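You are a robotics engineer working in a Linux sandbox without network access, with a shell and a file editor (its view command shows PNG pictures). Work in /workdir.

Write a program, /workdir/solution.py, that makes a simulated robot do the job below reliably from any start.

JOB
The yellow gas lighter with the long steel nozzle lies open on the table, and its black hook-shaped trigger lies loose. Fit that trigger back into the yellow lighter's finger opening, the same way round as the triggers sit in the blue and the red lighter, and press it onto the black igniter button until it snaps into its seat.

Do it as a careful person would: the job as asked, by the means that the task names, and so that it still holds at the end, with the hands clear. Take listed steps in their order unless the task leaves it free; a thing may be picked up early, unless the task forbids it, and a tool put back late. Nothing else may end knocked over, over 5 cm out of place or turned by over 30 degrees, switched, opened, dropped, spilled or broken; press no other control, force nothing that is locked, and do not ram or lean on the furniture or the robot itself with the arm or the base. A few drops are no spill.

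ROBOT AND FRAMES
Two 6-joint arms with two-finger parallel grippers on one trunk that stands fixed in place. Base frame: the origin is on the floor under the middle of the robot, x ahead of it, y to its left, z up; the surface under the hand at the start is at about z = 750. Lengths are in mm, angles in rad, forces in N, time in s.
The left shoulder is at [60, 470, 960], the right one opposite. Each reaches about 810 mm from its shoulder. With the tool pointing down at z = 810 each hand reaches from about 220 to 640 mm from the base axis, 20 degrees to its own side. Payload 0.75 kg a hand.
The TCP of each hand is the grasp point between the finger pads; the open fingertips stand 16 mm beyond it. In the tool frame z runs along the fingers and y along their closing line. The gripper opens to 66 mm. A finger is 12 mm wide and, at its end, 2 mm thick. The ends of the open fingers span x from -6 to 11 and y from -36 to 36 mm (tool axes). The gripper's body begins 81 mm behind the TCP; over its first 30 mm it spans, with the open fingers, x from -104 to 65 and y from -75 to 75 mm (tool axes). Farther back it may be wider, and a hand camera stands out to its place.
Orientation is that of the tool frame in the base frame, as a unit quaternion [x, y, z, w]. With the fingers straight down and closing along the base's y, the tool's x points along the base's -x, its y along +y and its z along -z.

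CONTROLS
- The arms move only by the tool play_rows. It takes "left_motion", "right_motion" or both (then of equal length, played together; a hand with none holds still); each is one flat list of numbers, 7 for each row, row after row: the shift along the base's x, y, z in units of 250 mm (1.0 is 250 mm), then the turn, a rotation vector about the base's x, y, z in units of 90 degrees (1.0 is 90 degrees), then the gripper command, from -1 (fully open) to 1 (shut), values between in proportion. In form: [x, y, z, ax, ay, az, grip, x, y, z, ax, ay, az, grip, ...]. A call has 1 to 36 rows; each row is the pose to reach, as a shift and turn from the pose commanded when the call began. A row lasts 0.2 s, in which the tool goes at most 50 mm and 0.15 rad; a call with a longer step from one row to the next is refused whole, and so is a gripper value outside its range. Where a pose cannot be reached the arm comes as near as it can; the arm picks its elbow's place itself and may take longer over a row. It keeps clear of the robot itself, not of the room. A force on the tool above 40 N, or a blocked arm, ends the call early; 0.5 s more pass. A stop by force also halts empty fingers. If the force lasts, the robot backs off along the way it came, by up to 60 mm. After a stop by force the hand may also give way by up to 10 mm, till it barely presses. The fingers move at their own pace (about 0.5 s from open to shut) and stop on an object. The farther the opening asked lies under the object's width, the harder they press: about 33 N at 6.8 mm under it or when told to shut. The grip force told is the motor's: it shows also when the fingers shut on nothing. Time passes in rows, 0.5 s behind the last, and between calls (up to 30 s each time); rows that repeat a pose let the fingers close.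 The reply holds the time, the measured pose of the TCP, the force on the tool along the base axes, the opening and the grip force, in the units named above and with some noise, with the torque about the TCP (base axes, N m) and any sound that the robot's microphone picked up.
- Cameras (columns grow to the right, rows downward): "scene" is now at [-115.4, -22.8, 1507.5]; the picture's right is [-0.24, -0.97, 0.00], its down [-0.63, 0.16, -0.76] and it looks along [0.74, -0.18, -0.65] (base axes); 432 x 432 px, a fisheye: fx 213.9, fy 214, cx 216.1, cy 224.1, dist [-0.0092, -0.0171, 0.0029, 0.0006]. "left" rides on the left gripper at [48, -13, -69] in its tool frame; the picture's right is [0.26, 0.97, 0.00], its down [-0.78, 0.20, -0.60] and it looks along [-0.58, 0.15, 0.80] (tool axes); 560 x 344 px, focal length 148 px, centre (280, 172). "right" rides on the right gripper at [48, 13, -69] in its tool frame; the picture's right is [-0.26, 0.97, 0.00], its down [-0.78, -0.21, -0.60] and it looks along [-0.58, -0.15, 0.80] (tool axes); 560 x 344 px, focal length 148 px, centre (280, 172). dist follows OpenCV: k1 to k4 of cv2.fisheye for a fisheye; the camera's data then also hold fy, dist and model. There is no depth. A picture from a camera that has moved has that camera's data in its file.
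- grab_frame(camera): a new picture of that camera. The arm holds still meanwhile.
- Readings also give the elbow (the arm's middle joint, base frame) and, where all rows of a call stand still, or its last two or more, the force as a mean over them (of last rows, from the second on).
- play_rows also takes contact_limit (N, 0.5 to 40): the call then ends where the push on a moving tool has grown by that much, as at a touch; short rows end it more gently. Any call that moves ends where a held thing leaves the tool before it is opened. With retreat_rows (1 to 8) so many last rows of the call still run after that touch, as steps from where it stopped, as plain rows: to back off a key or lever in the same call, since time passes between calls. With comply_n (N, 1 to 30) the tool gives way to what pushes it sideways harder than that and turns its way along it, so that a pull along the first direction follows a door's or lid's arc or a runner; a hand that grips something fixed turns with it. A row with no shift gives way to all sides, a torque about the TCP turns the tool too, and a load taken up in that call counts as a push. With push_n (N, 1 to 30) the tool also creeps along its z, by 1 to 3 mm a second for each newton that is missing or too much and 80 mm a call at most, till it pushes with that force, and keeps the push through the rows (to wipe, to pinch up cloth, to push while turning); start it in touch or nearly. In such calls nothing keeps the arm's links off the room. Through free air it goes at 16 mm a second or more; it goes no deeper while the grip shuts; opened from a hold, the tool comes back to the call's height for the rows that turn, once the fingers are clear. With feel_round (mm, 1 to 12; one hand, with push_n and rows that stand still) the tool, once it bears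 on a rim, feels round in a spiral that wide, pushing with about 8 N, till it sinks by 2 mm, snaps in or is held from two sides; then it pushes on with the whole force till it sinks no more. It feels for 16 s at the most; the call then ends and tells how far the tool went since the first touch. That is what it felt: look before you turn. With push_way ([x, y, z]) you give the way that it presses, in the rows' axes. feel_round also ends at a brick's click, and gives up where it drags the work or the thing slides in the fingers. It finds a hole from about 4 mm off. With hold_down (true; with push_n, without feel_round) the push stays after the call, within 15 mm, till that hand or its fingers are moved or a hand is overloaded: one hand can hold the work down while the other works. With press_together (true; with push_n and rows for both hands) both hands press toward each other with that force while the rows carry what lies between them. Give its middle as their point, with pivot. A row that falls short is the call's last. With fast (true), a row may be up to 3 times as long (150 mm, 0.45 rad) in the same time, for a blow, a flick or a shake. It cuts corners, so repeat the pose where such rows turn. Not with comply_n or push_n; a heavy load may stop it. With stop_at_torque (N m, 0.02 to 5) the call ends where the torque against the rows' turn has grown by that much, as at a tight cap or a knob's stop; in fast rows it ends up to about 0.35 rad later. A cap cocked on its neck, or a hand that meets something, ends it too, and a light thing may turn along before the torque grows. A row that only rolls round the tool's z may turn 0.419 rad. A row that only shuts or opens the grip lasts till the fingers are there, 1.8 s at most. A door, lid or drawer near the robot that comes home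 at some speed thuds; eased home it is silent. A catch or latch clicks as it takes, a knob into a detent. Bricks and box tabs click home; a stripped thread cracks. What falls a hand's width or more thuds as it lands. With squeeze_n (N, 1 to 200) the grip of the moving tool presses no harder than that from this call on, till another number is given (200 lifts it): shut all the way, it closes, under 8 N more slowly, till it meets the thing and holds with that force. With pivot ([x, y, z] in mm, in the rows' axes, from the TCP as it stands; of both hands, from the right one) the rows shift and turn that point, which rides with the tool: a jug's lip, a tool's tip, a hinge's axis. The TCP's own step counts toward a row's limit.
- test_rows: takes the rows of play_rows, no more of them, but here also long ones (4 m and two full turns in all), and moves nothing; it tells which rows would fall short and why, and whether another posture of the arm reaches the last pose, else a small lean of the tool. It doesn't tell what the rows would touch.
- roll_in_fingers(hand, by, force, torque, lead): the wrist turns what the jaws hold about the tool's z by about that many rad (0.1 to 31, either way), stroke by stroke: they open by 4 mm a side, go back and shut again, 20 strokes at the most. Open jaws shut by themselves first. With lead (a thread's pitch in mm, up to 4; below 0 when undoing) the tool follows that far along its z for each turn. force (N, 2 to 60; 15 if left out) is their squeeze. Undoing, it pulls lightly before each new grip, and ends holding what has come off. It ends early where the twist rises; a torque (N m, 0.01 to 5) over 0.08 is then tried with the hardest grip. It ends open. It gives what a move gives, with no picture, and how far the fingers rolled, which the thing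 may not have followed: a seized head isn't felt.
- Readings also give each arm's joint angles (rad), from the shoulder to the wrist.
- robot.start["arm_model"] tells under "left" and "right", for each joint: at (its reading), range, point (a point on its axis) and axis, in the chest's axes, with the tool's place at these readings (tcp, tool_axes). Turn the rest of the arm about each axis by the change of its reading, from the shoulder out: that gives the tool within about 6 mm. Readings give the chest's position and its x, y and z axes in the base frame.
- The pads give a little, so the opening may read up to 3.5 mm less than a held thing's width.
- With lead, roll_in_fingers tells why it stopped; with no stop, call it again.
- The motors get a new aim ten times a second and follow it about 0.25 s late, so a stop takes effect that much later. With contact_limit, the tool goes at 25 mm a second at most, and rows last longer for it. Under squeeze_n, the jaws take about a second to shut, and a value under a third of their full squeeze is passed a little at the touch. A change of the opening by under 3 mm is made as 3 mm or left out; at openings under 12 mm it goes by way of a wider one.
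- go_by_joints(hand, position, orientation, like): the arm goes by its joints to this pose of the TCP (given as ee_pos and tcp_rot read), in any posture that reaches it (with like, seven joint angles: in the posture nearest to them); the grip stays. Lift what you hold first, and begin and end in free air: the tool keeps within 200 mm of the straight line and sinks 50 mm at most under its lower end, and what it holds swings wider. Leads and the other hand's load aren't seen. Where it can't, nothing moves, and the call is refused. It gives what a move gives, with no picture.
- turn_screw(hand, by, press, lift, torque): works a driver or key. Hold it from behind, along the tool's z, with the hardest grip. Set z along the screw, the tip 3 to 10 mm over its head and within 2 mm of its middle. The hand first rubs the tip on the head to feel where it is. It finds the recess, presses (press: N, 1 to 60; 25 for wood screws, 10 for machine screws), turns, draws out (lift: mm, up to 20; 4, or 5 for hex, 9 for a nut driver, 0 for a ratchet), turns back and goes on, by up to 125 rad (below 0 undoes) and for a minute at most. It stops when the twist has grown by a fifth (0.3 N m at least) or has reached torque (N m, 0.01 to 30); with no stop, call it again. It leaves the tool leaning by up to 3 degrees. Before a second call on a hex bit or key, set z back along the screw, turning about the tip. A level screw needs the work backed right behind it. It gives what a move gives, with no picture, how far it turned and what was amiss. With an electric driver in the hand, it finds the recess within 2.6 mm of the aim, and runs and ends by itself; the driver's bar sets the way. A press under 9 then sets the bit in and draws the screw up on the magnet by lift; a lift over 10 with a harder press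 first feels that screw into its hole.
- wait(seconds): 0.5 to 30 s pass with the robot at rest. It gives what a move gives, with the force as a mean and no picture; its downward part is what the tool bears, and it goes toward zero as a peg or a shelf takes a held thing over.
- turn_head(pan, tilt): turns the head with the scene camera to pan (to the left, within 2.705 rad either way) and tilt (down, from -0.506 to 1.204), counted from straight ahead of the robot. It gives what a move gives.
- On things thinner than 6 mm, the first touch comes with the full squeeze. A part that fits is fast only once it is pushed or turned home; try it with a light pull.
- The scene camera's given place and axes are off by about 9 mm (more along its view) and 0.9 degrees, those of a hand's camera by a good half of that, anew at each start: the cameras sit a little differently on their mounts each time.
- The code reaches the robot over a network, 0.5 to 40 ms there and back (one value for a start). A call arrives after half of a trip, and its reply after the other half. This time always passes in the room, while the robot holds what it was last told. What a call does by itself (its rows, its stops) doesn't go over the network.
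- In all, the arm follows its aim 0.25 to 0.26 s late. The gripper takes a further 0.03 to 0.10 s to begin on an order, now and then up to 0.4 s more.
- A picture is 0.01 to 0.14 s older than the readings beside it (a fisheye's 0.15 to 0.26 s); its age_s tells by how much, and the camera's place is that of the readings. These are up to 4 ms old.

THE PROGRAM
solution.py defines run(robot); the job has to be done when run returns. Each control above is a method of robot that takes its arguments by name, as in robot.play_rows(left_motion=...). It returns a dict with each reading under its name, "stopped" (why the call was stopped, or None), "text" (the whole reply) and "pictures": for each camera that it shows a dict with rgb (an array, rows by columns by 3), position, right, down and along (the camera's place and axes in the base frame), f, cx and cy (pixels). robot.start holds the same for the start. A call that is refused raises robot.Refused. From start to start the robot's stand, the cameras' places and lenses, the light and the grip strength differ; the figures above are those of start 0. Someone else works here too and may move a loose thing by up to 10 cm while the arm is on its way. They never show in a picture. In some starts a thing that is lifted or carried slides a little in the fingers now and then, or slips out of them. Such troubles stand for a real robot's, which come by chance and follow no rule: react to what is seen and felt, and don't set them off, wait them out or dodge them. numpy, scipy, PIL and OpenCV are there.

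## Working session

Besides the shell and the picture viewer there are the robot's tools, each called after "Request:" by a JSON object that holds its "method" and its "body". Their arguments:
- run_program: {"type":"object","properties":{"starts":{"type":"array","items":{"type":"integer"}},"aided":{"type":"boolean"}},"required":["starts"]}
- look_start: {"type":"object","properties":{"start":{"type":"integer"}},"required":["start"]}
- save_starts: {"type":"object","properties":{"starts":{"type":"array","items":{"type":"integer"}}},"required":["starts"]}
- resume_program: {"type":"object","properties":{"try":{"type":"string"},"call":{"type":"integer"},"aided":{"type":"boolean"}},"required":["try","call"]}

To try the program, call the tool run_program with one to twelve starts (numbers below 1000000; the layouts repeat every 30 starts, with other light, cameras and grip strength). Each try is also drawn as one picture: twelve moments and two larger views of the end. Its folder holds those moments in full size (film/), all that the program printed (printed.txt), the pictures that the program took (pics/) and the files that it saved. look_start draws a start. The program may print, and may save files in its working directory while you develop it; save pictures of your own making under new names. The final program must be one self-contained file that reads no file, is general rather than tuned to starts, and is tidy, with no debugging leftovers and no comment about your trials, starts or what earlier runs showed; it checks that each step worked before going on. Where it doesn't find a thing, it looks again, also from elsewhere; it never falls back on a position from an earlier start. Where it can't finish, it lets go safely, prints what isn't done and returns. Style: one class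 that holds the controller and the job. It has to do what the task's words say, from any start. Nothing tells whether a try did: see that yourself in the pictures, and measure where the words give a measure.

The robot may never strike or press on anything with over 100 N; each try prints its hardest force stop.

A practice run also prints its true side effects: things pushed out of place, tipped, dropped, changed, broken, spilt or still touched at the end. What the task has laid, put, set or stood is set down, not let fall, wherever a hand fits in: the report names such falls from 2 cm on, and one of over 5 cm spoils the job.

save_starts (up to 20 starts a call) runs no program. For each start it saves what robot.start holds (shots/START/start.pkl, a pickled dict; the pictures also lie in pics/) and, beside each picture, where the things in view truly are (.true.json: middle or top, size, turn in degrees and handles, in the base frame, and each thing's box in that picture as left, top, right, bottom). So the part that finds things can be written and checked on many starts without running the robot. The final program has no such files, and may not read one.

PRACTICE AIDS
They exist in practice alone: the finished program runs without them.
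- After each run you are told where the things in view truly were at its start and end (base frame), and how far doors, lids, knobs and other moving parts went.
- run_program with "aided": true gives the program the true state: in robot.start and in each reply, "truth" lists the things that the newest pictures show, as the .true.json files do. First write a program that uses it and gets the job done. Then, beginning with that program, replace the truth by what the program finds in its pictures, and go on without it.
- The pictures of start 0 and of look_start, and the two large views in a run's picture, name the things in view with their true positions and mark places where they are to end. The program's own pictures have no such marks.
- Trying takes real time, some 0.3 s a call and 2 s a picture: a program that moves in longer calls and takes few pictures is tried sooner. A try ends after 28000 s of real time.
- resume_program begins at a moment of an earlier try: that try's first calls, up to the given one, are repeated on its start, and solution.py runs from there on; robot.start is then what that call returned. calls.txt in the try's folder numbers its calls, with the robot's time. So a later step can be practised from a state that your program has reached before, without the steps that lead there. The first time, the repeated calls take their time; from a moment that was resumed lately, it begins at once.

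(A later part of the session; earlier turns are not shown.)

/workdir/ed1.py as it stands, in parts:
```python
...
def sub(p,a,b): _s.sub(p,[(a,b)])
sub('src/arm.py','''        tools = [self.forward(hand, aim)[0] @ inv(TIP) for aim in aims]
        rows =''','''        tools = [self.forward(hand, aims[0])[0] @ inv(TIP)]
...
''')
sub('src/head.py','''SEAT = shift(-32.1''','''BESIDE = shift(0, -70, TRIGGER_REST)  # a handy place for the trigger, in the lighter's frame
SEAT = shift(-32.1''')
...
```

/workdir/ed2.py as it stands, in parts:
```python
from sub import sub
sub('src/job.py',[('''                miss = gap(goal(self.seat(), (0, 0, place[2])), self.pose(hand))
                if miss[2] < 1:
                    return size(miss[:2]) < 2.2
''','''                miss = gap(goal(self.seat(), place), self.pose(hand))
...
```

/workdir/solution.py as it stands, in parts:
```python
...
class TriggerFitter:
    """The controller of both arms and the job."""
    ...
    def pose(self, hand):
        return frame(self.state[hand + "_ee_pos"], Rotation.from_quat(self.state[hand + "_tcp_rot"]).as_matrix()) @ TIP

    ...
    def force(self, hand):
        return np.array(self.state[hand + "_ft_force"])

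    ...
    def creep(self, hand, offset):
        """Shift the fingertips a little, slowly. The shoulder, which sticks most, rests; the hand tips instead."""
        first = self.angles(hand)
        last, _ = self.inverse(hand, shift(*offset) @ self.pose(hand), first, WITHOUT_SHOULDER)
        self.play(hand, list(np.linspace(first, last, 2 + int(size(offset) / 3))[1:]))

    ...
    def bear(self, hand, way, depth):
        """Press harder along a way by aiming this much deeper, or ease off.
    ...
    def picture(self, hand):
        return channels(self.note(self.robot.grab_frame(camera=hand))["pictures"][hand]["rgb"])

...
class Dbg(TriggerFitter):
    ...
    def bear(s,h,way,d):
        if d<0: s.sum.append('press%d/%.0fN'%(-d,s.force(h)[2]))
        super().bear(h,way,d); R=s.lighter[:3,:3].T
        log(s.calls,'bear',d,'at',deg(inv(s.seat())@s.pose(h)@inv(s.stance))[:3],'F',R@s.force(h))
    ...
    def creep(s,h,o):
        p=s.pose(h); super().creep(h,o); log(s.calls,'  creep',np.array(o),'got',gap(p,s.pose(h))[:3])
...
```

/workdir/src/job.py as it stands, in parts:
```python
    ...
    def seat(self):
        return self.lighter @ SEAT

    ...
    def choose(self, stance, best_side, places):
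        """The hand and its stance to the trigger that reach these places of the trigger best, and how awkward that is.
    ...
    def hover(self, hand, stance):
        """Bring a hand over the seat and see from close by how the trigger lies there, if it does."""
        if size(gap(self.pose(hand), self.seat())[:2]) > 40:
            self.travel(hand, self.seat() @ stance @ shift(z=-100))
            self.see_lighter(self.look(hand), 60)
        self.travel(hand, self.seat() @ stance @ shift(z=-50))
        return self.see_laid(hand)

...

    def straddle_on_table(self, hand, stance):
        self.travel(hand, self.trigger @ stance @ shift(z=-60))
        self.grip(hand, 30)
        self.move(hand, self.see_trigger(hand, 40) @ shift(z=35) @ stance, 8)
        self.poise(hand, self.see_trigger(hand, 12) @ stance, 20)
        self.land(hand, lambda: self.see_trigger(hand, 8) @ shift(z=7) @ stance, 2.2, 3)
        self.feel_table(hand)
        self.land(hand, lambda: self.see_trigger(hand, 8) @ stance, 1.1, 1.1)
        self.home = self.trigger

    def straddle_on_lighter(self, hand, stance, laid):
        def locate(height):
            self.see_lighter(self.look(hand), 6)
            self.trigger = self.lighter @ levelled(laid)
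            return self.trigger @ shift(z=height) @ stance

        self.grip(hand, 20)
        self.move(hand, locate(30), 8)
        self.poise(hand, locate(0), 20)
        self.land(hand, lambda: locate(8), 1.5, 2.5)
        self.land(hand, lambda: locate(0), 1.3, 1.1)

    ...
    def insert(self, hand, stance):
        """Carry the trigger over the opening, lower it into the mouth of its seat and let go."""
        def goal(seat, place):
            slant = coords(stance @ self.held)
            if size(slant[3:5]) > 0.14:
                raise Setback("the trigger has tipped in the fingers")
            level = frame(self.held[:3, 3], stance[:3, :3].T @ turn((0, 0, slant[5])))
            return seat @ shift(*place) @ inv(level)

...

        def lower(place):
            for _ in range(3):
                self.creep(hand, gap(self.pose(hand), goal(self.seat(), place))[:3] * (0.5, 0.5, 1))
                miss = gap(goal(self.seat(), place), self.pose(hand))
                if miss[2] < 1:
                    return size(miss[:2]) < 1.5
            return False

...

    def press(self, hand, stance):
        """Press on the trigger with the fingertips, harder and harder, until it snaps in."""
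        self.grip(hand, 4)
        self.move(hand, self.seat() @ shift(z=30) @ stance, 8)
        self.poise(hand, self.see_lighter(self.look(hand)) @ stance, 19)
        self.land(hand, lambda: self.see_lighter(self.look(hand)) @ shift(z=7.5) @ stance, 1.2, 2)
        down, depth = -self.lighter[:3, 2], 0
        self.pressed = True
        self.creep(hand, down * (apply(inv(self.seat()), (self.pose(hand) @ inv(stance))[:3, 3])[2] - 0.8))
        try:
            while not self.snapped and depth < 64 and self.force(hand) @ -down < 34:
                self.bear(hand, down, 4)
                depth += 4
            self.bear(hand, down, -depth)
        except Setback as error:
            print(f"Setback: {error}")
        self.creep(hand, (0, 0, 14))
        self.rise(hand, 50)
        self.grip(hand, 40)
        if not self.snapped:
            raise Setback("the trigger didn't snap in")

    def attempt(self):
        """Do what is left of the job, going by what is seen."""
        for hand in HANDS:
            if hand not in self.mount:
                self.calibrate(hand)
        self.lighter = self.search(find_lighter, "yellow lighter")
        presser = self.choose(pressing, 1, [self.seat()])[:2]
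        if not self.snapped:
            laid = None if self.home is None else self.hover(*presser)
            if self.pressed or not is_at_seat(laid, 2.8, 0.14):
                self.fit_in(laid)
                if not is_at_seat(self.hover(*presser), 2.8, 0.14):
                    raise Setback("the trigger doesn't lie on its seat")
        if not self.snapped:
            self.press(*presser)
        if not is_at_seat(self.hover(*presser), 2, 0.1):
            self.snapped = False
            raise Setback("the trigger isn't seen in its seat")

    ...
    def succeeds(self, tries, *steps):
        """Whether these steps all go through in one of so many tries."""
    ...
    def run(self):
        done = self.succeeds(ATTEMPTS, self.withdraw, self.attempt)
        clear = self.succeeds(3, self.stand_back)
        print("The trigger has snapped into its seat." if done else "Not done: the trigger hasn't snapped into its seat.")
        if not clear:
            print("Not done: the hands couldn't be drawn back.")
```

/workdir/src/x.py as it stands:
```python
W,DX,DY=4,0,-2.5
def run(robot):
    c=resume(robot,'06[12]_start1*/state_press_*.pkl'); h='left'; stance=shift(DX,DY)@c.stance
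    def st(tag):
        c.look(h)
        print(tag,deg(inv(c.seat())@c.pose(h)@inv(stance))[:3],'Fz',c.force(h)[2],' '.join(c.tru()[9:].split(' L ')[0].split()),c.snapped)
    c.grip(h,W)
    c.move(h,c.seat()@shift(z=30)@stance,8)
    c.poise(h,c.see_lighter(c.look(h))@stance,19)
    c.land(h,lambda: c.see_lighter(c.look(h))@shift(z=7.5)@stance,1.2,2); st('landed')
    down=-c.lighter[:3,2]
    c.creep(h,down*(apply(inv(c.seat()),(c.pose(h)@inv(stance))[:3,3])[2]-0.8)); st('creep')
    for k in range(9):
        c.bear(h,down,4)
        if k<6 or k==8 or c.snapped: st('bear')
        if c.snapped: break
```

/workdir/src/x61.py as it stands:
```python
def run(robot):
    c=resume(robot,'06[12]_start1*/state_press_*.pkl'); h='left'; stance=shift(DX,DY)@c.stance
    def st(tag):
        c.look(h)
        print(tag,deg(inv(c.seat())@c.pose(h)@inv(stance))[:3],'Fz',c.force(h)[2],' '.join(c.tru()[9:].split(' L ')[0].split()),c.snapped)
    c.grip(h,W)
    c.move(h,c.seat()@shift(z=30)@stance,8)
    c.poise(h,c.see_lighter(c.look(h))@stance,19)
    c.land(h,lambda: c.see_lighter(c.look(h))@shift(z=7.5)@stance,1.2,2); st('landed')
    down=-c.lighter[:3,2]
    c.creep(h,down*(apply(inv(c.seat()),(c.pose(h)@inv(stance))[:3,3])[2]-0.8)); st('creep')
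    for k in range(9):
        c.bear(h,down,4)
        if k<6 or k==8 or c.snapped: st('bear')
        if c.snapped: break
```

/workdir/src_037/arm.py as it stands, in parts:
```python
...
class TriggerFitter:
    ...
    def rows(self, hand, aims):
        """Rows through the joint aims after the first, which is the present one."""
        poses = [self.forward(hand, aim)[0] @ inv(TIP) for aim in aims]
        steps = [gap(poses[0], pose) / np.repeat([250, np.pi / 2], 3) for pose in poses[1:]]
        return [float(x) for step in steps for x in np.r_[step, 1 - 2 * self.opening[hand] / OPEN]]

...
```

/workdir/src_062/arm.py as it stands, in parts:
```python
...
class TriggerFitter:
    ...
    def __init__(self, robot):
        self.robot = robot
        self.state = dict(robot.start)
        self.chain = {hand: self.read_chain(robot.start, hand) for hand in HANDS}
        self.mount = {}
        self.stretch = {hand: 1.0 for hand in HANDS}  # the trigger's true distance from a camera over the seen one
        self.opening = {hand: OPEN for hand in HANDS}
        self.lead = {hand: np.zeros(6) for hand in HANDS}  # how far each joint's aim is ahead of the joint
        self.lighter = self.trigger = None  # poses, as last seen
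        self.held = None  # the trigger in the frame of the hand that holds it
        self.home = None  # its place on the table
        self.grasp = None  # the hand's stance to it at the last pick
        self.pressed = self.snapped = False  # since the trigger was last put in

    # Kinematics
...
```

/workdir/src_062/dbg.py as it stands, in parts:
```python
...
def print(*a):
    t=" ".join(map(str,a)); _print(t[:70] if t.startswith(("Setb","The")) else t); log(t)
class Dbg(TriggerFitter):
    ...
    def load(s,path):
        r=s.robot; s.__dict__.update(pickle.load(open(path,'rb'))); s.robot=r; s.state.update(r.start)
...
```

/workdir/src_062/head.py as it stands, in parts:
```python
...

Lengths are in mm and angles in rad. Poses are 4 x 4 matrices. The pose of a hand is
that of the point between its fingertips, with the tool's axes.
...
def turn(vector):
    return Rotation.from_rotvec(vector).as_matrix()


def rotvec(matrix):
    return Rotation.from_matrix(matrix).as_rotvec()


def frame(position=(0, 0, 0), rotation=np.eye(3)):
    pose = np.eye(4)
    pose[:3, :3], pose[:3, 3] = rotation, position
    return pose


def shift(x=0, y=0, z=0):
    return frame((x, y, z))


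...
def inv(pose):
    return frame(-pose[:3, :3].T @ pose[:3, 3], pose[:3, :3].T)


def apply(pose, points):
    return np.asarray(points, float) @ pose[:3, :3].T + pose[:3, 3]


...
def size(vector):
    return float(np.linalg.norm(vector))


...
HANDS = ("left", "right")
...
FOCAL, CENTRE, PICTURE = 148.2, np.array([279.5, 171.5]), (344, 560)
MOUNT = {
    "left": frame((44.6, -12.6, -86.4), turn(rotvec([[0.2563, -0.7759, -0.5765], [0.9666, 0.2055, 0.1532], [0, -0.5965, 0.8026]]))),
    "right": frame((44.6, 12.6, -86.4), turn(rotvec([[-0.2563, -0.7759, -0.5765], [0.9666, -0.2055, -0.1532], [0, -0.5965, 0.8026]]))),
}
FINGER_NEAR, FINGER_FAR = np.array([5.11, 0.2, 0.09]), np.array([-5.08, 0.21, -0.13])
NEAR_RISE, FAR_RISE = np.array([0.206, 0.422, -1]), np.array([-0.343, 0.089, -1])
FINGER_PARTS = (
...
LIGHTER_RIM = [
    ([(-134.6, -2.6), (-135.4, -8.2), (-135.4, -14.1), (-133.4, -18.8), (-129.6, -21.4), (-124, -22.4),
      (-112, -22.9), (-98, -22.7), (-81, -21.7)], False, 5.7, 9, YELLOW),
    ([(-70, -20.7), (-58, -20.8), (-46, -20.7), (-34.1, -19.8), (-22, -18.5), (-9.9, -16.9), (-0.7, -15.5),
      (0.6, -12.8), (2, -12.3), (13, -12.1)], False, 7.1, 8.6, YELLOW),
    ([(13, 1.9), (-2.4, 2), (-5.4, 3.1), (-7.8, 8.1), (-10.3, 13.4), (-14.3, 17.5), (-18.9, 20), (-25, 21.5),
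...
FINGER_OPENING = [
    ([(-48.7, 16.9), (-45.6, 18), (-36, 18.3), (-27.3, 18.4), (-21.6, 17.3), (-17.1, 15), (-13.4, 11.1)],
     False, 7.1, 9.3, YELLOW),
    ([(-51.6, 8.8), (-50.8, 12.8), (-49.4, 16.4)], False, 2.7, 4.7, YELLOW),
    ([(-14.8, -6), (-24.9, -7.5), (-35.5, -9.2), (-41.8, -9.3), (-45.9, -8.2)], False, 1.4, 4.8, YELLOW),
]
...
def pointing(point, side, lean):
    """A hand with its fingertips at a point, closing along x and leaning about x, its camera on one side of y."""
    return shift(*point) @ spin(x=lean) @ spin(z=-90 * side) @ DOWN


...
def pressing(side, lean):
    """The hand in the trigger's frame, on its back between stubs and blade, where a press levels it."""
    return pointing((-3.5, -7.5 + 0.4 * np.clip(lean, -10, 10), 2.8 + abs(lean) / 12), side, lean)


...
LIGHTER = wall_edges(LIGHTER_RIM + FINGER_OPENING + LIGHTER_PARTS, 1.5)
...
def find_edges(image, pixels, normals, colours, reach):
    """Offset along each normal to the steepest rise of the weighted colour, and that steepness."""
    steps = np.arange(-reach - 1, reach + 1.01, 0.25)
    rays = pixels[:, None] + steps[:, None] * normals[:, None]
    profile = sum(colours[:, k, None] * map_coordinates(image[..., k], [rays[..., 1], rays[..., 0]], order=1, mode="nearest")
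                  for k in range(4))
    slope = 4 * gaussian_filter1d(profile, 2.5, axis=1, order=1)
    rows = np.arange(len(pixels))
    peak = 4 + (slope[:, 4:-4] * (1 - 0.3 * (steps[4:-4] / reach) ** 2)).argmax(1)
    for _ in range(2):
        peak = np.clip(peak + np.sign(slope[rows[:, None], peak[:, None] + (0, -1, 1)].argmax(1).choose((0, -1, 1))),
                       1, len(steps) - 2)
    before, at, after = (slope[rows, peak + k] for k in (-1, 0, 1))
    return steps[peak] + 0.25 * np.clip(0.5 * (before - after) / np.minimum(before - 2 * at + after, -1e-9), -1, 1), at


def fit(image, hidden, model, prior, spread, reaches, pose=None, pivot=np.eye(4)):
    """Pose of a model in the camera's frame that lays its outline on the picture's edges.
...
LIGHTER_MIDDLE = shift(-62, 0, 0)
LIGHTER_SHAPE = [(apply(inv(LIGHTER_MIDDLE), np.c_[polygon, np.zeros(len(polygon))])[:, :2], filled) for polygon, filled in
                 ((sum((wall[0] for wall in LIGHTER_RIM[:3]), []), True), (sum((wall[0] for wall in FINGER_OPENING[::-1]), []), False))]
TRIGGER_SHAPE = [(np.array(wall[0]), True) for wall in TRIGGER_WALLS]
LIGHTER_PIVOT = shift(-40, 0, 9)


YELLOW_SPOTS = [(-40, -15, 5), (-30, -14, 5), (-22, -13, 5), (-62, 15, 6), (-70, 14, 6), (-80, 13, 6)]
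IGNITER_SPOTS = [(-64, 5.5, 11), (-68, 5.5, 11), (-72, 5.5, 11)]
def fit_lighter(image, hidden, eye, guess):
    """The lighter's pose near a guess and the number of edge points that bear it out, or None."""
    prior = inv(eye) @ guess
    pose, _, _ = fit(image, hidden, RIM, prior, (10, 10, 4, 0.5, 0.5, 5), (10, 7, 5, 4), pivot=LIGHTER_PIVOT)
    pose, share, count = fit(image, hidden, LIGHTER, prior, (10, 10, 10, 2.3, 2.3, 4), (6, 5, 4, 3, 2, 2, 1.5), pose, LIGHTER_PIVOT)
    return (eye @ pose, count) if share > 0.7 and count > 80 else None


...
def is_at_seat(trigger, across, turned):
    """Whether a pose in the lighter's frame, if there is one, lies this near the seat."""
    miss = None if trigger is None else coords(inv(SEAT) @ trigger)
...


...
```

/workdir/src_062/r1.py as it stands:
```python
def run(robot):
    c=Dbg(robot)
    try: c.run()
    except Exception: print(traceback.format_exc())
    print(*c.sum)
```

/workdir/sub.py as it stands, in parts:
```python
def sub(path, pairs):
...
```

Request:
{"method": "resume_program", "body": {"try": "062_start119", "call": 122, "aided": true}}

```text
start 119: the program ran to its end; ended at 198 s after 20 calls; force stops 0; side effects: lighter trigger is still touched; picture: runs/064_start119/film.png
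truly, at the start (base frame, mm): yellow lighter igniter button middle [327.0, 61.0, 759.0], slid to -0.0 (shut 0.0, open 4.0); lighter trigger middle [435.0, -37.0, 754.0], turned -90.0 degrees; ignition wire middle [355.0, 58.0, 761.0]; gas lighter middle [381.0, 55.0, 757.0], turned 0.0 degrees; yellow lighter flame lever middle [307.0, 38.0, 759.0], turned to 0.0 degrees (shut -14.0, open 14.0); gas hose middle [348.0, 55.0, 756.0]; yellow lighter gas lever middle [316.0, 51.0, 761.0], slid to -0.0 (shut 0.0, open 4.0); small screwdriver middle [625.0, -57.0, 758.0], turned 51.0 degrees; lighter cover middle [575.0, -293.0, 764.0], turned 3.0 degrees; lighter trigger middle [598.0, -289.0, 759.0], turned -90.0 degrees; gas lighter middle [631.0, -290.0, 757.0], turned 3.0 degrees; lighter cover middle [598.0, 134.0, 755.0], turned 58.0 degrees; lighter collar middle [690.0, -66.0, 759.0], turned -174.0 degrees; lighter cover middle [585.0, -367.0, 764.0], turned -4.0 degrees; lighter collar middle [647.0, -296.0, 759.0], turned 5.0 degrees; tape roll middle [622.0, 295.0, 763.0], turned -70.0 degrees
truly, at the end (base frame, mm): yellow lighter igniter button middle [327.0, 60.0, 759.0], slid to 0.0 (shut 0.0, open 4.0); gas lighter middle [381.0, 52.0, 757.0], turned -1.0 degrees; lighter trigger middle [349.0, 54.0, 758.0], turned -109.0 degrees; gas hose middle [347.0, 52.0, 755.0]; ignition wire middle [354.0, 55.0, 756.0]; yellow lighter gas lever middle [315.0, 50.0, 761.0], slid to -0.0 (shut 0.0, open 4.0); yellow lighter flame lever middle [306.0, 37.0, 759.0], turned to 0.0 degrees (shut -14.0, open 14.0); nozzle insulator middle [587.0, -5.0, 754.0], turned -62.0 degrees; lighter cover middle [598.0, 134.0, 755.0], turned 58.0 degrees; small screwdriver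 middle [625.0, -57.0, 758.0], turned 51.0 degrees; lace mat middle [650.0, 50.0, 750.0], its own corners [[526.0, 223.0, 750.0], [526.0, -123.0, 750.0], [774.0, -124.0, 750.0], [774.0, 223.0, 750.0]], 100% lying open; lighter cover middle [575.0, -293.0, 764.0], turned 3.0 degrees; lighter cover middle [585.0, -367.0, 764.0], turned -4.0 degrees; lighter collar middle [690.0, -66.0, 759.0], turned -174.0 degrees; gas lighter middle [631.0, -290.0, 757.0], turned 3.0 degrees; gas lighter middle [641.0, -370.0, 757.0], turned -4.0 degrees
truly, parts that move: yellow lighter igniter button slides from 0 (shut) to 4 (open) mm: -0 at the start, -0 to -0 on the way, 0 at the end; yellow lighter flame lever turns from -14 (shut) to 14 (open) degrees: 0 at the start, 0 to 0 on the way, 0 at the end; yellow lighter gas lever slides from 0 (shut) to 4 (open) mm: -0 at the start, -0 to -0 on the way, -0 at the end
062_start119/state_press_122.pkl 0.5
landed [-0.3 -0.   7.2] Fz 1.8 [-31. 1. 3.] yaw -9 tilt 4 [754.0, 765.0] False
creep [-0.2  0.2  1.1] Fz 4.8 [-30. 0.5 2. ] yaw -7 tilt 7 [753.0, 764.0] False
bear [-0.5  0.2  0.9] Fz 5.0 [-30. 1.5 1. ] yaw -7 tilt 8 [752.0, 764.0] False
bear [-0.6  0.3  0.8] Fz 8.0 [-31. 1.5 1. ] yaw -7 tilt 9 [752.0, 764.0] False
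bear [-0.6  0.8  0.4] Fz 9.6 [-32. 1.4 0. ] yaw -7 tilt 10 [751.0, 764.0] False
bear [-1.7  1.3 -0.4] Fz 12.1 [-32. 1.4 1. ] yaw -7 tilt 3 [752.0, 763.0] True
```

Request:
{"method": "resume_program", "body": {"try": "061_start108", "call": 89, "aided": true}}

```text
start 108: the program ran to its end; ended at 132 s after 24 calls; force stops 0; side effects: lighter trigger is still touched; picture: runs/065_start108/film.png
truly, at the start (base frame, mm): yellow lighter flame lever middle [307.0, 88.0, 759.0], turned to 0.0 degrees (shut -14.0, open 14.0); yellow lighter gas lever middle [316.0, 101.0, 761.0], slid to -0.0 (shut 0.0, open 4.0); gas lighter middle [381.0, 105.0, 757.0], turned 0.0 degrees; lighter trigger middle [435.0, 13.0, 754.0], turned -90.0 degrees; tape roll middle [622.0, 345.0, 763.0], turned -70.0 degrees; tweezers middle [555.0, 476.0, 754.0], turned -8.0 degrees; tweezer arm middle [550.0, 481.0, 754.0], turned to -0.0 degrees (shut 0.0, open 4.0); pliers middle [548.0, 562.0, 758.0], turned -22.0 degrees; lighter cover middle [598.0, 184.0, 755.0], turned 58.0 degrees; small screwdriver middle [625.0, -7.0, 758.0], turned 51.0 degrees; tape tile middle [685.0, 425.0, 751.0], turned -82.0 degrees; lighter cover middle [575.0, -243.0, 764.0], turned 3.0 degrees; gas lighter middle [631.0, -240.0, 757.0], turned 3.0 degrees; lighter trigger middle [598.0, -239.0, 759.0], turned -90.0 degrees; lace mat middle [650.0, 100.0, 750.0], its own corners [[526.0, 273.0, 750.0], [526.0, -73.0, 750.0], [774.0, -74.0, 750.0], [774.0, 273.0, 750.0]], 100% lying open; lighter cover middle [585.0, -317.0, 764.0], turned -4.0 degrees
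truly, at the end (base frame, mm): yellow lighter igniter button middle [327.0, 112.0, 759.0], slid to 0.1 (shut 0.0, open 4.0); gas lighter middle [381.0, 105.0, 757.0], turned 0.0 degrees; lighter trigger middle [349.0, 106.0, 757.0], turned -107.0 degrees; gas hose middle [348.0, 104.0, 755.0]; ignition wire middle [354.0, 107.0, 756.0]; yellow lighter gas lever middle [316.0, 102.0, 761.0], slid to -0.0 (shut 0.0, open 4.0); yellow lighter flame lever middle [306.0, 89.0, 759.0], turned to 0.0 degrees (shut -14.0, open 14.0); nozzle insulator middle [587.0, 45.0, 754.0], turned -62.0 degrees; lighter cover middle [598.0, 184.0, 755.0], turned 58.0 degrees; small screwdriver middle [625.0, -7.0, 758.0], turned 51.0 degrees; lace mat middle [650.0, 100.0, 750.0], its own corners [[526.0, 273.0, 750.0], [526.0, -73.0, 750.0], [774.0, -74.0, 750.0], [774.0, 273.0, 750.0]], 100% lying open; lighter cover middle [585.0, -317.0, 764.0], turned -4.0 degrees; lighter cover middle [575.0, -243.0, 764.0], turned 3.0 degrees; lighter collar middle [690.0, -16.0, 759.0], turned -174.0 degrees; tape roll middle [622.0, 345.0, 763.0], turned -70.0 degrees; gas lighter middle [642.0, -320.0, 757.0], turned -4.0 degrees
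truly, parts that move: yellow lighter flame lever turns from -14 (shut) to 14 (open) degrees: 0 at the start, 0 to 0 on the way, 0 at the end; yellow lighter gas lever slides from 0 (shut) to 4 (open) mm: -0 at the start, -0 to -0 on the way, -0 at the end; tweezer arm turns from 0 (shut) to 4 (open) degrees: -0 at the start, -0 to -0 on the way, -0 at the end; yellow lighter igniter button slides from 0 (shut) to 4 (open) mm: -0 at the start, -0 to 0.2 on the way, 0.1 at the end
061_start108/state_press_89.pkl 0.3
landed [-0.5 -0.   8.5] Fz 0.1 [-30. 2. 3.] yaw -6 tilt 12 [750.0, 769.0] False
creep [ 1.1 -0.1  1.7] Fz 1.1 [-31. 1. 2.] yaw -8 tilt 6 [753.0, 766.0] False
bear [0.3 0.4 0.6] Fz 1.9 [-31. 1. 2.] yaw -7 tilt 6 [753.0, 764.0] False
bear [0.2 0.5 0.5] Fz 5.9 [-31. 1. 1.] yaw -7 tilt 7 [753.0, 764.0] False
bear [-0.2  1.2  0.2] Fz 8.5 [-31. 1. 0.] yaw -7 tilt 12 [751.0, 764.0] False
bear [-0.7  1.4 -0.1] Fz 8.9 [-32. 1. 0.] yaw -7 tilt 13 [750.0, 764.0] False
bear [-2.1  2.6 -0.5] Fz 26.1 [-32. 1. 0.] yaw -6 tilt 13 [750.0, 764.0] False
```

```bash
cd /workdir; ls runs/062_start112 | grep press; sed -i 's/if k<4 or k==8 or c.snapped/if k<6 or k==8 or c.snapped/' src/x61.py; (echo "W,DX,DY=4,0,-2.5"; cat src/x61.py) > src/x.py; ./mk.sh head.py arm.py job.py dbg.py xs.py x.py
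```

```text
state_press_60.pkl
```

Request:
{"method": "resume_program", "body": {"try": "062_start119", "call": 122, "aided": true}}

```text
start 119: the program ran to its end; ended at 198 s after 20 calls; force stops 0; side effects: lighter trigger is still touched; picture: runs/066_start119/film.png
truly, at the start (base frame, mm): yellow lighter igniter button middle [327.0, 61.0, 759.0], slid to -0.0 (shut 0.0, open 4.0); lighter trigger middle [435.0, -37.0, 754.0], turned -90.0 degrees; ignition wire middle [355.0, 58.0, 761.0]; gas lighter middle [381.0, 55.0, 757.0], turned 0.0 degrees; yellow lighter flame lever middle [307.0, 38.0, 759.0], turned to 0.0 degrees (shut -14.0, open 14.0); gas hose middle [348.0, 55.0, 756.0]; yellow lighter gas lever middle [316.0, 51.0, 761.0], slid to -0.0 (shut 0.0, open 4.0); small screwdriver middle [625.0, -57.0, 758.0], turned 51.0 degrees; lighter cover middle [575.0, -293.0, 764.0], turned 3.0 degrees; lighter trigger middle [598.0, -289.0, 759.0], turned -90.0 degrees; gas lighter middle [631.0, -290.0, 757.0], turned 3.0 degrees; lighter cover middle [598.0, 134.0, 755.0], turned 58.0 degrees; lighter collar middle [690.0, -66.0, 759.0], turned -174.0 degrees; lighter cover middle [585.0, -367.0, 764.0], turned -4.0 degrees; lighter collar middle [647.0, -296.0, 759.0], turned 5.0 degrees; tape roll middle [622.0, 295.0, 763.0], turned -70.0 degrees
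truly, at the end (base frame, mm): yellow lighter igniter button middle [326.0, 60.0, 759.0], slid to 0.1 (shut 0.0, open 4.0); lighter trigger middle [349.0, 55.0, 759.0], turned -109.0 degrees; gas lighter middle [380.0, 53.0, 757.0], turned -1.0 degrees; gas hose middle [347.0, 53.0, 756.0]; ignition wire middle [353.0, 56.0, 757.0]; yellow lighter gas lever middle [315.0, 50.0, 761.0], slid to -0.0 (shut 0.0, open 4.0); yellow lighter flame lever middle [306.0, 37.0, 759.0], turned to 0.0 degrees (shut -14.0, open 14.0); nozzle insulator middle [587.0, -5.0, 754.0], turned -62.0 degrees; lighter cover middle [598.0, 134.0, 755.0], turned 58.0 degrees; small screwdriver middle [625.0, -57.0, 758.0], turned 51.0 degrees; lace mat middle [650.0, 50.0, 750.0], its own corners [[526.0, 223.0, 750.0], [526.0, -123.0, 750.0], [774.0, -124.0, 750.0], [774.0, 223.0, 750.0]], 100% lying open; lighter cover middle [575.0, -293.0, 764.0], turned 3.0 degrees; lighter cover middle [585.0, -367.0, 764.0], turned -4.0 degrees; lighter collar middle [690.0, -66.0, 759.0], turned -174.0 degrees; gas lighter middle [631.0, -290.0, 757.0], turned 3.0 degrees; gas lighter middle [641.0, -370.0, 757.0], turned -4.0 degrees
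truly, parts that move: yellow lighter igniter button slides from 0 (shut) to 4 (open) mm: -0 at the start, -0 to 0.1 on the way, 0.1 at the end; yellow lighter flame lever turns from -14 (shut) to 14 (open) degrees: 0 at the start, 0 to 0 on the way, 0 at the end; yellow lighter gas lever slides from 0 (shut) to 4 (open) mm: -0 at the start, -0 to -0 on the way, -0 at the end
062_start119/state_press_122.pkl 0.5
landed [0.2 0.2 7.7] Fz 1.6 [-31. 1. 3.] yaw -9 tilt 4 [754.0, 765.0] False
creep [0.6 0.  1.8] Fz 3.5 [-30. 1. 2.] yaw -8 tilt 3 [754.0, 764.0] False
bear [0.5 0.  1.5] Fz 6.9 [-30. 0.5 2. ] yaw -7 tilt 4 [754.0, 764.0] False
bear [0.3 0.4 1.6] Fz 6.0 [-31. 0.5 2. ] yaw -7 tilt 4 [753.0, 765.0] False
bear [0.  0.6 1.4] Fz 8.2 [-31. 0.5 2. ] yaw -7 tilt 5 [752.0, 765.0] False
bear [-0.7  1.   0.6] Fz 12.5 [-31. 1.5 2. ] yaw -7 tilt 1 [754.0, 763.0] True
```

Request:
{"method": "resume_program", "body": {"try": "061_start108", "call": 89, "aided": true}}

```text
start 108: the program ran to its end; ended at 127 s after 20 calls; force stops 0; side effects: lighter trigger is still touched; picture: runs/067_start108/film.png
truly, at the start (base frame, mm): yellow lighter flame lever middle [307.0, 88.0, 759.0], turned to 0.0 degrees (shut -14.0, open 14.0); yellow lighter gas lever middle [316.0, 101.0, 761.0], slid to -0.0 (shut 0.0, open 4.0); gas lighter middle [381.0, 105.0, 757.0], turned 0.0 degrees; lighter trigger middle [435.0, 13.0, 754.0], turned -90.0 degrees; tape roll middle [622.0, 345.0, 763.0], turned -70.0 degrees; tweezers middle [555.0, 476.0, 754.0], turned -8.0 degrees; tweezer arm middle [550.0, 481.0, 754.0], turned to -0.0 degrees (shut 0.0, open 4.0); pliers middle [548.0, 562.0, 758.0], turned -22.0 degrees; lighter cover middle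 [598.0, 184.0, 755.0], turned 58.0 degrees; small screwdriver middle [625.0, -7.0, 758.0], turned 51.0 degrees; tape tile middle [685.0, 425.0, 751.0], turned -82.0 degrees; lighter cover middle [575.0, -243.0, 764.0], turned 3.0 degrees; gas lighter middle [631.0, -240.0, 757.0], turned 3.0 degrees; lighter trigger middle [598.0, -239.0, 759.0], turned -90.0 degrees; lace mat middle [650.0, 100.0, 750.0], its own corners [[526.0, 273.0, 750.0], [526.0, -73.0, 750.0], [774.0, -74.0, 750.0], [774.0, 273.0, 750.0]], 100% lying open; lighter cover middle [585.0, -317.0, 764.0], turned -4.0 degrees
truly, at the end (base frame, mm): yellow lighter igniter button middle [326.0, 113.0, 759.0], slid to 0.2 (shut 0.0, open 4.0); lighter trigger middle [349.0, 108.0, 759.0], turned -108.0 degrees; gas lighter middle [380.0, 106.0, 757.0], turned -1.0 degrees; gas hose middle [347.0, 106.0, 756.0]; ignition wire middle [354.0, 108.0, 757.0]; yellow lighter gas lever middle [315.0, 103.0, 761.0], slid to -0.0 (shut 0.0, open 4.0); yellow lighter flame lever middle [306.0, 90.0, 759.0], turned to 0.0 degrees (shut -14.0, open 14.0); nozzle insulator middle [587.0, 45.0, 754.0], turned -62.0 degrees; lighter cover middle [598.0, 184.0, 755.0], turned 58.0 degrees; small screwdriver middle [625.0, -7.0, 758.0], turned 51.0 degrees; lace mat middle [650.0, 100.0, 750.0], its own corners [[526.0, 273.0, 750.0], [526.0, -73.0, 750.0], [774.0, -74.0, 750.0], [774.0, 273.0, 750.0]], 100% lying open; lighter cover middle [585.0, -317.0, 764.0], turned -4.0 degrees; lighter cover middle [575.0, -243.0, 764.0], turned 3.0 degrees; lighter collar middle [690.0, -16.0, 759.0], turned -174.0 degrees; tape roll middle [622.0, 345.0, 763.0], turned -70.0 degrees; gas lighter middle [642.0, -320.0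, 757.0], turned -4.0 degrees
truly, parts that move: yellow lighter flame lever turns from -14 (shut) to 14 (open) degrees: 0 at the start, 0 to 0 on the way, 0 at the end; yellow lighter gas lever slides from 0 (shut) to 4 (open) mm: -0 at the start, -0 to -0 on the way, -0 at the end; tweezer arm turns from 0 (shut) to 4 (open) degrees: -0 at the start, -0 to -0 on the way, -0 at the end; yellow lighter igniter button slides from 0 (shut) to 4 (open) mm: -0 at the start, -0 to 0.2 on the way, 0.2 at the end
061_start108/state_press_89.pkl 0.1
landed [-0.3 -0.6  8.5] Fz 0.4 [-30. 2. 3.] yaw -6 tilt 12 [750.0, 769.0] False
creep [0.7 0.4 1.1] Fz 2.0 [-31. 1. 2.] yaw -8 tilt 5 [753.0, 765.0] False
bear [0.5 0.5 1. ] Fz 1.6 [-31. 1. 2.] yaw -8 tilt 5 [753.0, 765.0] False
bear [0.4 0.5 0.9] Fz 7.2 [-31. 1. 2.] yaw -7 tilt 5 [753.0, 765.0] False
bear [-0.5  0.9  0.8] Fz 7.5 [-32. 2. 1.] yaw -7 tilt 5 [753.0, 765.0] False
bear [-0.8  1.5  0.7] Fz 10.8 [-32. 1.4 2. ] yaw -6 tilt 5 [753.0, 765.0] False
bear [-1.2  1.8  0.1] Fz 14.2 [-31. 1.5 2. ] yaw -6 tilt 1 [754.0, 763.0] True
```

```bash
cd /workdir; cat > ed3.py <<'E'
from sub import sub
sub('src/job.py',[('return size(miss[:2]) < 1.5','return size(miss[:2]) < 2')])
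sub('src/head.py',[('''on its back between stubs and blade, where a press levels it."""
    return pointing((-3.5, -7.5 + 0.4 * np.clip(lean, -10, 10), 2.8 + abs(lean) / 12), side, lean)''',
'''on the root of its blade, where a press keeps it level."""
    return pointing((-3.5, -9.8 + np.clip(lean, -5, 4), 2.8 + abs(lean) / 12), side, lean)''')])
E
python3 ed3.py && ./mk.sh head.py arm.py job.py dbg.py r1.py; cp -r src src_068; rm -f v/a.png; python3 sv.py 062_start119 2.2 3 '(180,70,380,230)' 18 19 20; python3 - <<'E'
import pickle
for n in (18,19,20):
    import glob
    v=pickle.load(open(glob.glob(f'/workdir/runs/062_start119/view_{n:03d}*')[0],'rb')); print(n,v['width'],[ (t['centre'],t['yaw'],t['tilt']) for t in v['truth'] if t['name']=='lighter trigger' and t['centre'][0]<530])
E
```

```text
18 11.7 [([434.0, -38.0, 786.0], -91.0, 2)]
19 9.7 [([352.0, 50.0, 783.0], -96.0, 8)]
20 10.3 [([355.0, 50.0, 785.0], -97.0, 9)]
```

View /workdir/v/a.png

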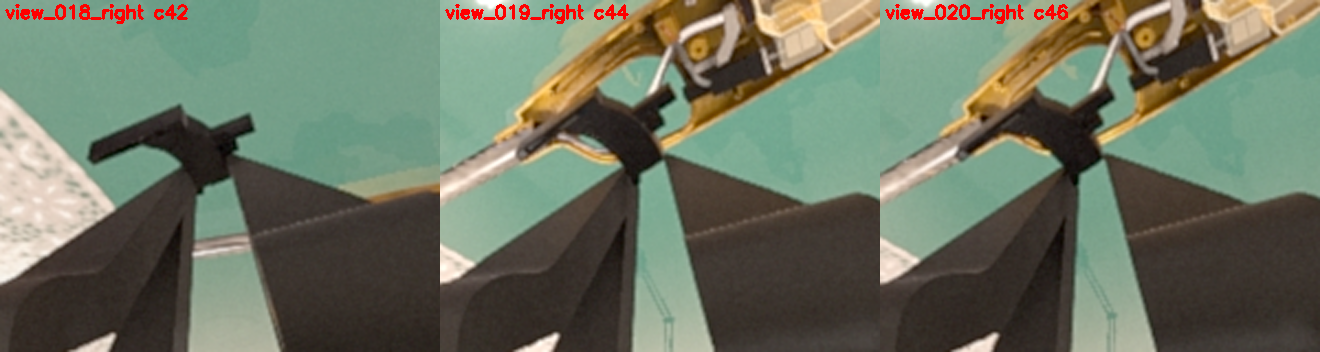

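```bash
cd /workdir; cat > ed4.py <<'E'
from sub import sub
sub('src/job.py',[('''        if not is_at_seat(self.hover(*presser), 2, 0.1):
            self.snapped = False
            raise''','''        laid = self.hover(*presser)
        if not is_at_seat(laid, 2, 0.1):
            self.snapped = laid is None or is_at_seat(laid, 4, 0.2)
            raise'''),
('''        print("The trigger has snapped into its seat." if done else "Not done: the trigger hasn't snapped into its seat.")
''','''        if done:
            print("The trigger has snapped into its seat.")
        elif self.snapped:
            print("Not done: a snap was heard, but the trigger couldn't be seen in its seat.")
        else:
            print("Not done: the trigger hasn't snapped into its seat.")
'''),
('''        self.creep(hand, down * (apply(inv(self.seat()), (self.pose(hand) @ inv(stance))[:3, 3])[2] - 0.8))
''','''        height = (inv(self.seat()) @ self.pose(hand) @ inv(stance))[2, 3]
        self.creep(hand, down * (height - 0.8))
'''),
('''        try:
            while not self.snapped and depth < 64 and self.force(hand) @ -down < 34:
                self.bear(hand, down, 4)
                depth += 4
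            self.bear(hand, down, -depth)
        except Setback as error:
            print(f"Setback: {error}")
''','''        self.succeeds(1, lambda: self.bear_till_snap(hand, down))
'''),
('down, depth = -self.lighter[:3, 2], 0','down = -self.lighter[:3, 2]'),
('''    def press(self, hand, stance):
        """Press on the trigger with the fingertips, harder and harder, until it snaps in."""
''','''    def bear_till_snap(self, hand, down):
        """Press harder and harder until a snap is heard or 34 N are reached, then ease off."""
        depth = 0
        while not self.snapped and depth < 64 and self.force(hand) @ -down < 34:
            self.bear(hand, down, 4)
            depth += 4
        self.bear(hand, down, -depth)

    def press(self, hand, stance):
        """Set the fingertips on the trigger and press it into its seat."""
'''),
('''    def straddle_on_table(self, hand, stance):
''','''    def straddle_on_table(self, hand, stance):
        """Bring the open fingers down on both sides of the hook of the trigger on the table."""
'''),
('''    def straddle_on_lighter(self, hand, stance, laid):
''','''    def straddle_on_lighter(self, hand, stance, laid):
        """The same for a trigger that lies at this pose in the lighter's frame."""
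'''),
('''        def goal(seat, place):
''','''        def goal(seat, place):
            """The hand's pose that brings the trigger, as it is held, to a place in the seat's frame."""
'''),
('''        def lower(place):
''','''        def lower(place):
            """Whether the trigger got down to this place."""
'''),
])
sub('src/head.py',[('''Lengths are in mm and angles in rad.''','''The hands' cameras find the lighter and the trigger by laying models of their edges on the
picture. One hand lays the trigger into the finger opening, then a hand presses it until the
snap is heard. After a setback the job goes on from what is then seen.

Lengths are in mm and angles in rad.'''),
('''LIGHTER_PIVOT = shift(-40, 0, 9)


YELLOW_SPOTS''','''LIGHTER_PIVOT = shift(-40, 0, 9)
YELLOW_SPOTS'''),
('''        peak = np.clip(peak + np.sign(slope[rows[:, None], peak[:, None] + (0, -1, 1)].argmax(1).choose((0, -1, 1))),
                       1, len(steps) - 2)
''','''        uphill = slope[rows[:, None], peak[:, None] + (0, -1, 1)].argmax(1).choose((0, -1, 1))
        peak = np.clip(peak + uphill, 1, len(steps) - 2)
'''),
])
E
python3 ed4.py; cat > src/tail.py <<'E'
def run(robot):
    TriggerFitter(robot).run()
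E
cat > final.sh <<'E'
#!/bin/bash
cd /workdir; python3 - <<'P'
parts=[open(f'src/{n}.py').read().strip('\n') for n in ('head','arm','job','tail')]
open('solution.py','w').write(parts[0]+'\n\n\n'+parts[1]+'\n\n'+parts[2]+'\n\n\n'+parts[3]+'\n')
P
python3 -m py_compile solution.py
E
chmod +x final.sh; ./final.sh; python3 -m pyflakes solution.py; awk 'length>130{print FILENAME": "FNR": "length}' solution.py; grep -n "open(\|pickle\|truth" solution.py; python3 - <<'E'
import re
s=open('/workdir/solution.py').read()
for n in re.findall(r'def (\w+)',s)+re.findall(r'^([A-Z_]+) ?[=,]',s,re.M):
    if len(re.findall(r'\b'+n+r'\b',s))<2: print('unused',n)
print(len(s.split('\n')))
E
sed -n '/def fit_in/,$p' solution.py; cp -r src src_068f
```

```text
solution.py: 87: 132
solution.py: 88: 135
solution.py: 364: 136
solution.py: 375: 132
unused __init__
974
    def fit_in(self, laid):
        """Take the trigger from the table, or from where it lies askew on the lighter, and put it into the opening."""
        if laid is None:
            self.trigger = self.search(find_trigger, "trigger")
            hand, stance, awkwardness = self.choose(holding, -1, [self.trigger, self.seat()])
            if awkwardness > 12:
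                self.bring_beside()
                hand, stance, _ = self.choose(holding, -1, [self.trigger, self.seat()])
            self.hover(hand, stance)
            self.straddle_on_table(hand, stance)
        else:
            hand, stance, _ = self.choose(holding, -1, [self.lighter @ levelled(laid), self.seat(), self.home])
            closer = self.hover(hand, stance)
            self.straddle_on_lighter(hand, stance, laid if closer is None else closer)
        self.pick(hand, stance)
        self.pressed = False
        if not self.succeeds(2, lambda: self.insert(hand, stance)):
            raise Setback("the trigger couldn't be put into the opening")

    def bear_till_snap(self, hand, down):
        """Press harder and harder until a snap is heard or 34 N are reached, then ease off."""
        depth = 0
        while not self.snapped and depth < 64 and self.force(hand) @ -down < 34:
            self.bear(hand, down, 4)
            depth += 4
        self.bear(hand, down, -depth)

    def press(self, hand, stance):
        """Set the fingertips on the trigger and press it into its seat."""
        self.grip(hand, 4)
        self.move(hand, self.seat() @ shift(z=30) @ stance, 8)
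        self.poise(hand, self.see_lighter(self.look(hand)) @ stance, 19)
        self.land(hand, lambda: self.see_lighter(self.look(hand)) @ shift(z=7.5) @ stance, 1.2, 2)
        down = -self.lighter[:3, 2]
        self.pressed = True
        height = (inv(self.seat()) @ self.pose(hand) @ inv(stance))[2, 3]
        self.creep(hand, down * (height - 0.8))
        self.succeeds(1, lambda: self.bear_till_snap(hand, down))
        self.creep(hand, (0, 0, 14))
        self.rise(hand, 50)
        self.grip(hand, 40)
        if not self.snapped:
            raise Setback("the trigger didn't snap in")

    def attempt(self):
        """Do what is left of the job, going by what is seen."""
        for hand in HANDS:
            if hand not in self.mount:
                self.calibrate(hand)
        self.lighter = self.search(find_lighter, "yellow lighter")
        presser = self.choose(pressing, 1, [self.seat()])[:2]
        if not self.snapped:
            laid = None if self.home is None else self.hover(*presser)
            if self.pressed or not is_at_seat(laid, 2.8, 0.14):
                self.fit_in(laid)
                if not is_at_seat(self.hover(*presser), 2.8, 0.14):
                    raise Setback("the trigger doesn't lie on its seat")
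        if not self.snapped:
            self.press(*presser)
        laid = self.hover(*presser)
        if not is_at_seat(laid, 2, 0.1):
            self.snapped = laid is None or is_at_seat(laid, 4, 0.2)
            raise Setback("the trigger isn't seen in its seat")

    def put_back(self, hand):
        """Set the held trigger down at its place on the table."""
        goal = self.home @ self.grasp
        self.rise(hand, CARRYING)
        self.move(hand, shift(z=CARRYING - 2) @ goal, 10)
        self.poise(hand, goal, 8)
        self.touch(hand, np.array([0, 0, -1]), gap(goal, self.pose(hand))[2])

    def withdraw(self):
        """Put back what a hand still holds, then lift and open both."""
        for hand in HANDS:
            if self.held is not None and self.opening[hand] == 0:
                if self.width(hand) > 3:
                    self.succeeds(3, lambda: self.put_back(hand))
                self.release(hand)
            self.rise(hand, 70)
            if self.opening[hand] != OPEN:
                self.grip(hand, OPEN)

    def stand_back(self):
        self.withdraw()
        for hand in HANDS:
            self.park(hand)

    def succeeds(self, tries, *steps):
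        """Whether these steps all go through in one of so many tries."""
        for _ in range(tries):
            try:
                for step in steps:
                    step()
                return True
            except (Setback, self.robot.Refused) as error:
                print(f"Setback: {error}")
        return False

    def run(self):
        done = self.succeeds(ATTEMPTS, self.withdraw, self.attempt)
        clear = self.succeeds(3, self.stand_back)
        if done:
            print("The trigger has snapped into its seat.")
        elif self.snapped:
            print("Not done: a snap was heard, but the trigger couldn't be seen in its seat.")
        else:
            print("Not done: the trigger hasn't snapped into its seat.")
        if not clear:
            print("Not done: the hands couldn't be drawn back.")


def run(robot):
    TriggerFitter(robot).run()
python3.13: No module named pyflakes
```

```bash
cd /workdir; cat > ed5.py <<'E'
from sub import sub
sub('src/job.py',[('''            if self.pressed or not is_at_seat(laid, 2.8, 0.14):
''','''            ready = is_at_seat(laid, 1.3, 0.08) if self.presses else is_at_seat(laid, 2.8, 0.14)
            if self.presses > 1 or not ready:
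'''),
('        self.pressed = False\n','        self.presses = 0\n'),
('        self.pressed = True\n','        self.presses += 1\n')])
sub('src/arm.py',[('''        self.pressed = self.snapped = False  # since the trigger was last put in
''','''        self.presses = 0  # since it was last put in
        self.snapped = False
''')])
sub('src/head.py',[(('MOUNT = {','FINGER_NEAR, FINGER_FAR ='),'''MOUNT = {
    hand: frame((44.6, -12.6 * side, -86.4), turn(rotvec(
        [[0.2563 * side, -0.7759, -0.5765], [0.9666, 0.2055 * side, 0.1532 * side], [0, -0.5965, 0.8026]])))
    for hand, side in zip(HANDS, (1, -1))
}
'''),
(('LIGHTER_SHAPE = [','TRIGGER_SHAPE ='),'''LIGHTER_SHAPE = [(np.vstack([wall[0] for wall in walls]) - LIGHTER_MIDDLE[:2, 3], filled)
                 for walls, filled in ((LIGHTER_RIM[:3], True), (FINGER_OPENING[::-1], False))]
'''),
('''    pose, share, count = fit(image, hidden, LIGHTER, prior, (10, 10, 10, 2.3, 2.3, 4), (6, 5, 4, 3, 2, 2, 1.5), pose, LIGHTER_PIVOT)
''','''    pose, share, count = fit(image, hidden, LIGHTER, prior, (10, 10, 10, 2.3, 2.3, 4), (6, 5, 4, 3, 2, 2, 1.5),
                             pose, LIGHTER_PIVOT)
''')])
E
cp solution.py /tmp/prev.py; python3 ed5.py; ./final.sh; cd /tmp; python3 - <<'E'
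import sys; sys.path.insert(0,'/workdir')
import numpy as np, prev as A, solution as B
print([np.allclose(A.MOUNT[h],B.MOUNT[h]) for h in A.HANDS],[np.allclose(a[0],b[0]) and a[1]==b[1] for a,b in zip(A.LIGHTER_SHAPE,B.LIGHTER_SHAPE)])
E
grep -n pressed /workdir/solution.py; cd /workdir; cp -r src src_final1; cp solution.py final1.py
```

```text
[True, True] [True, True]
```

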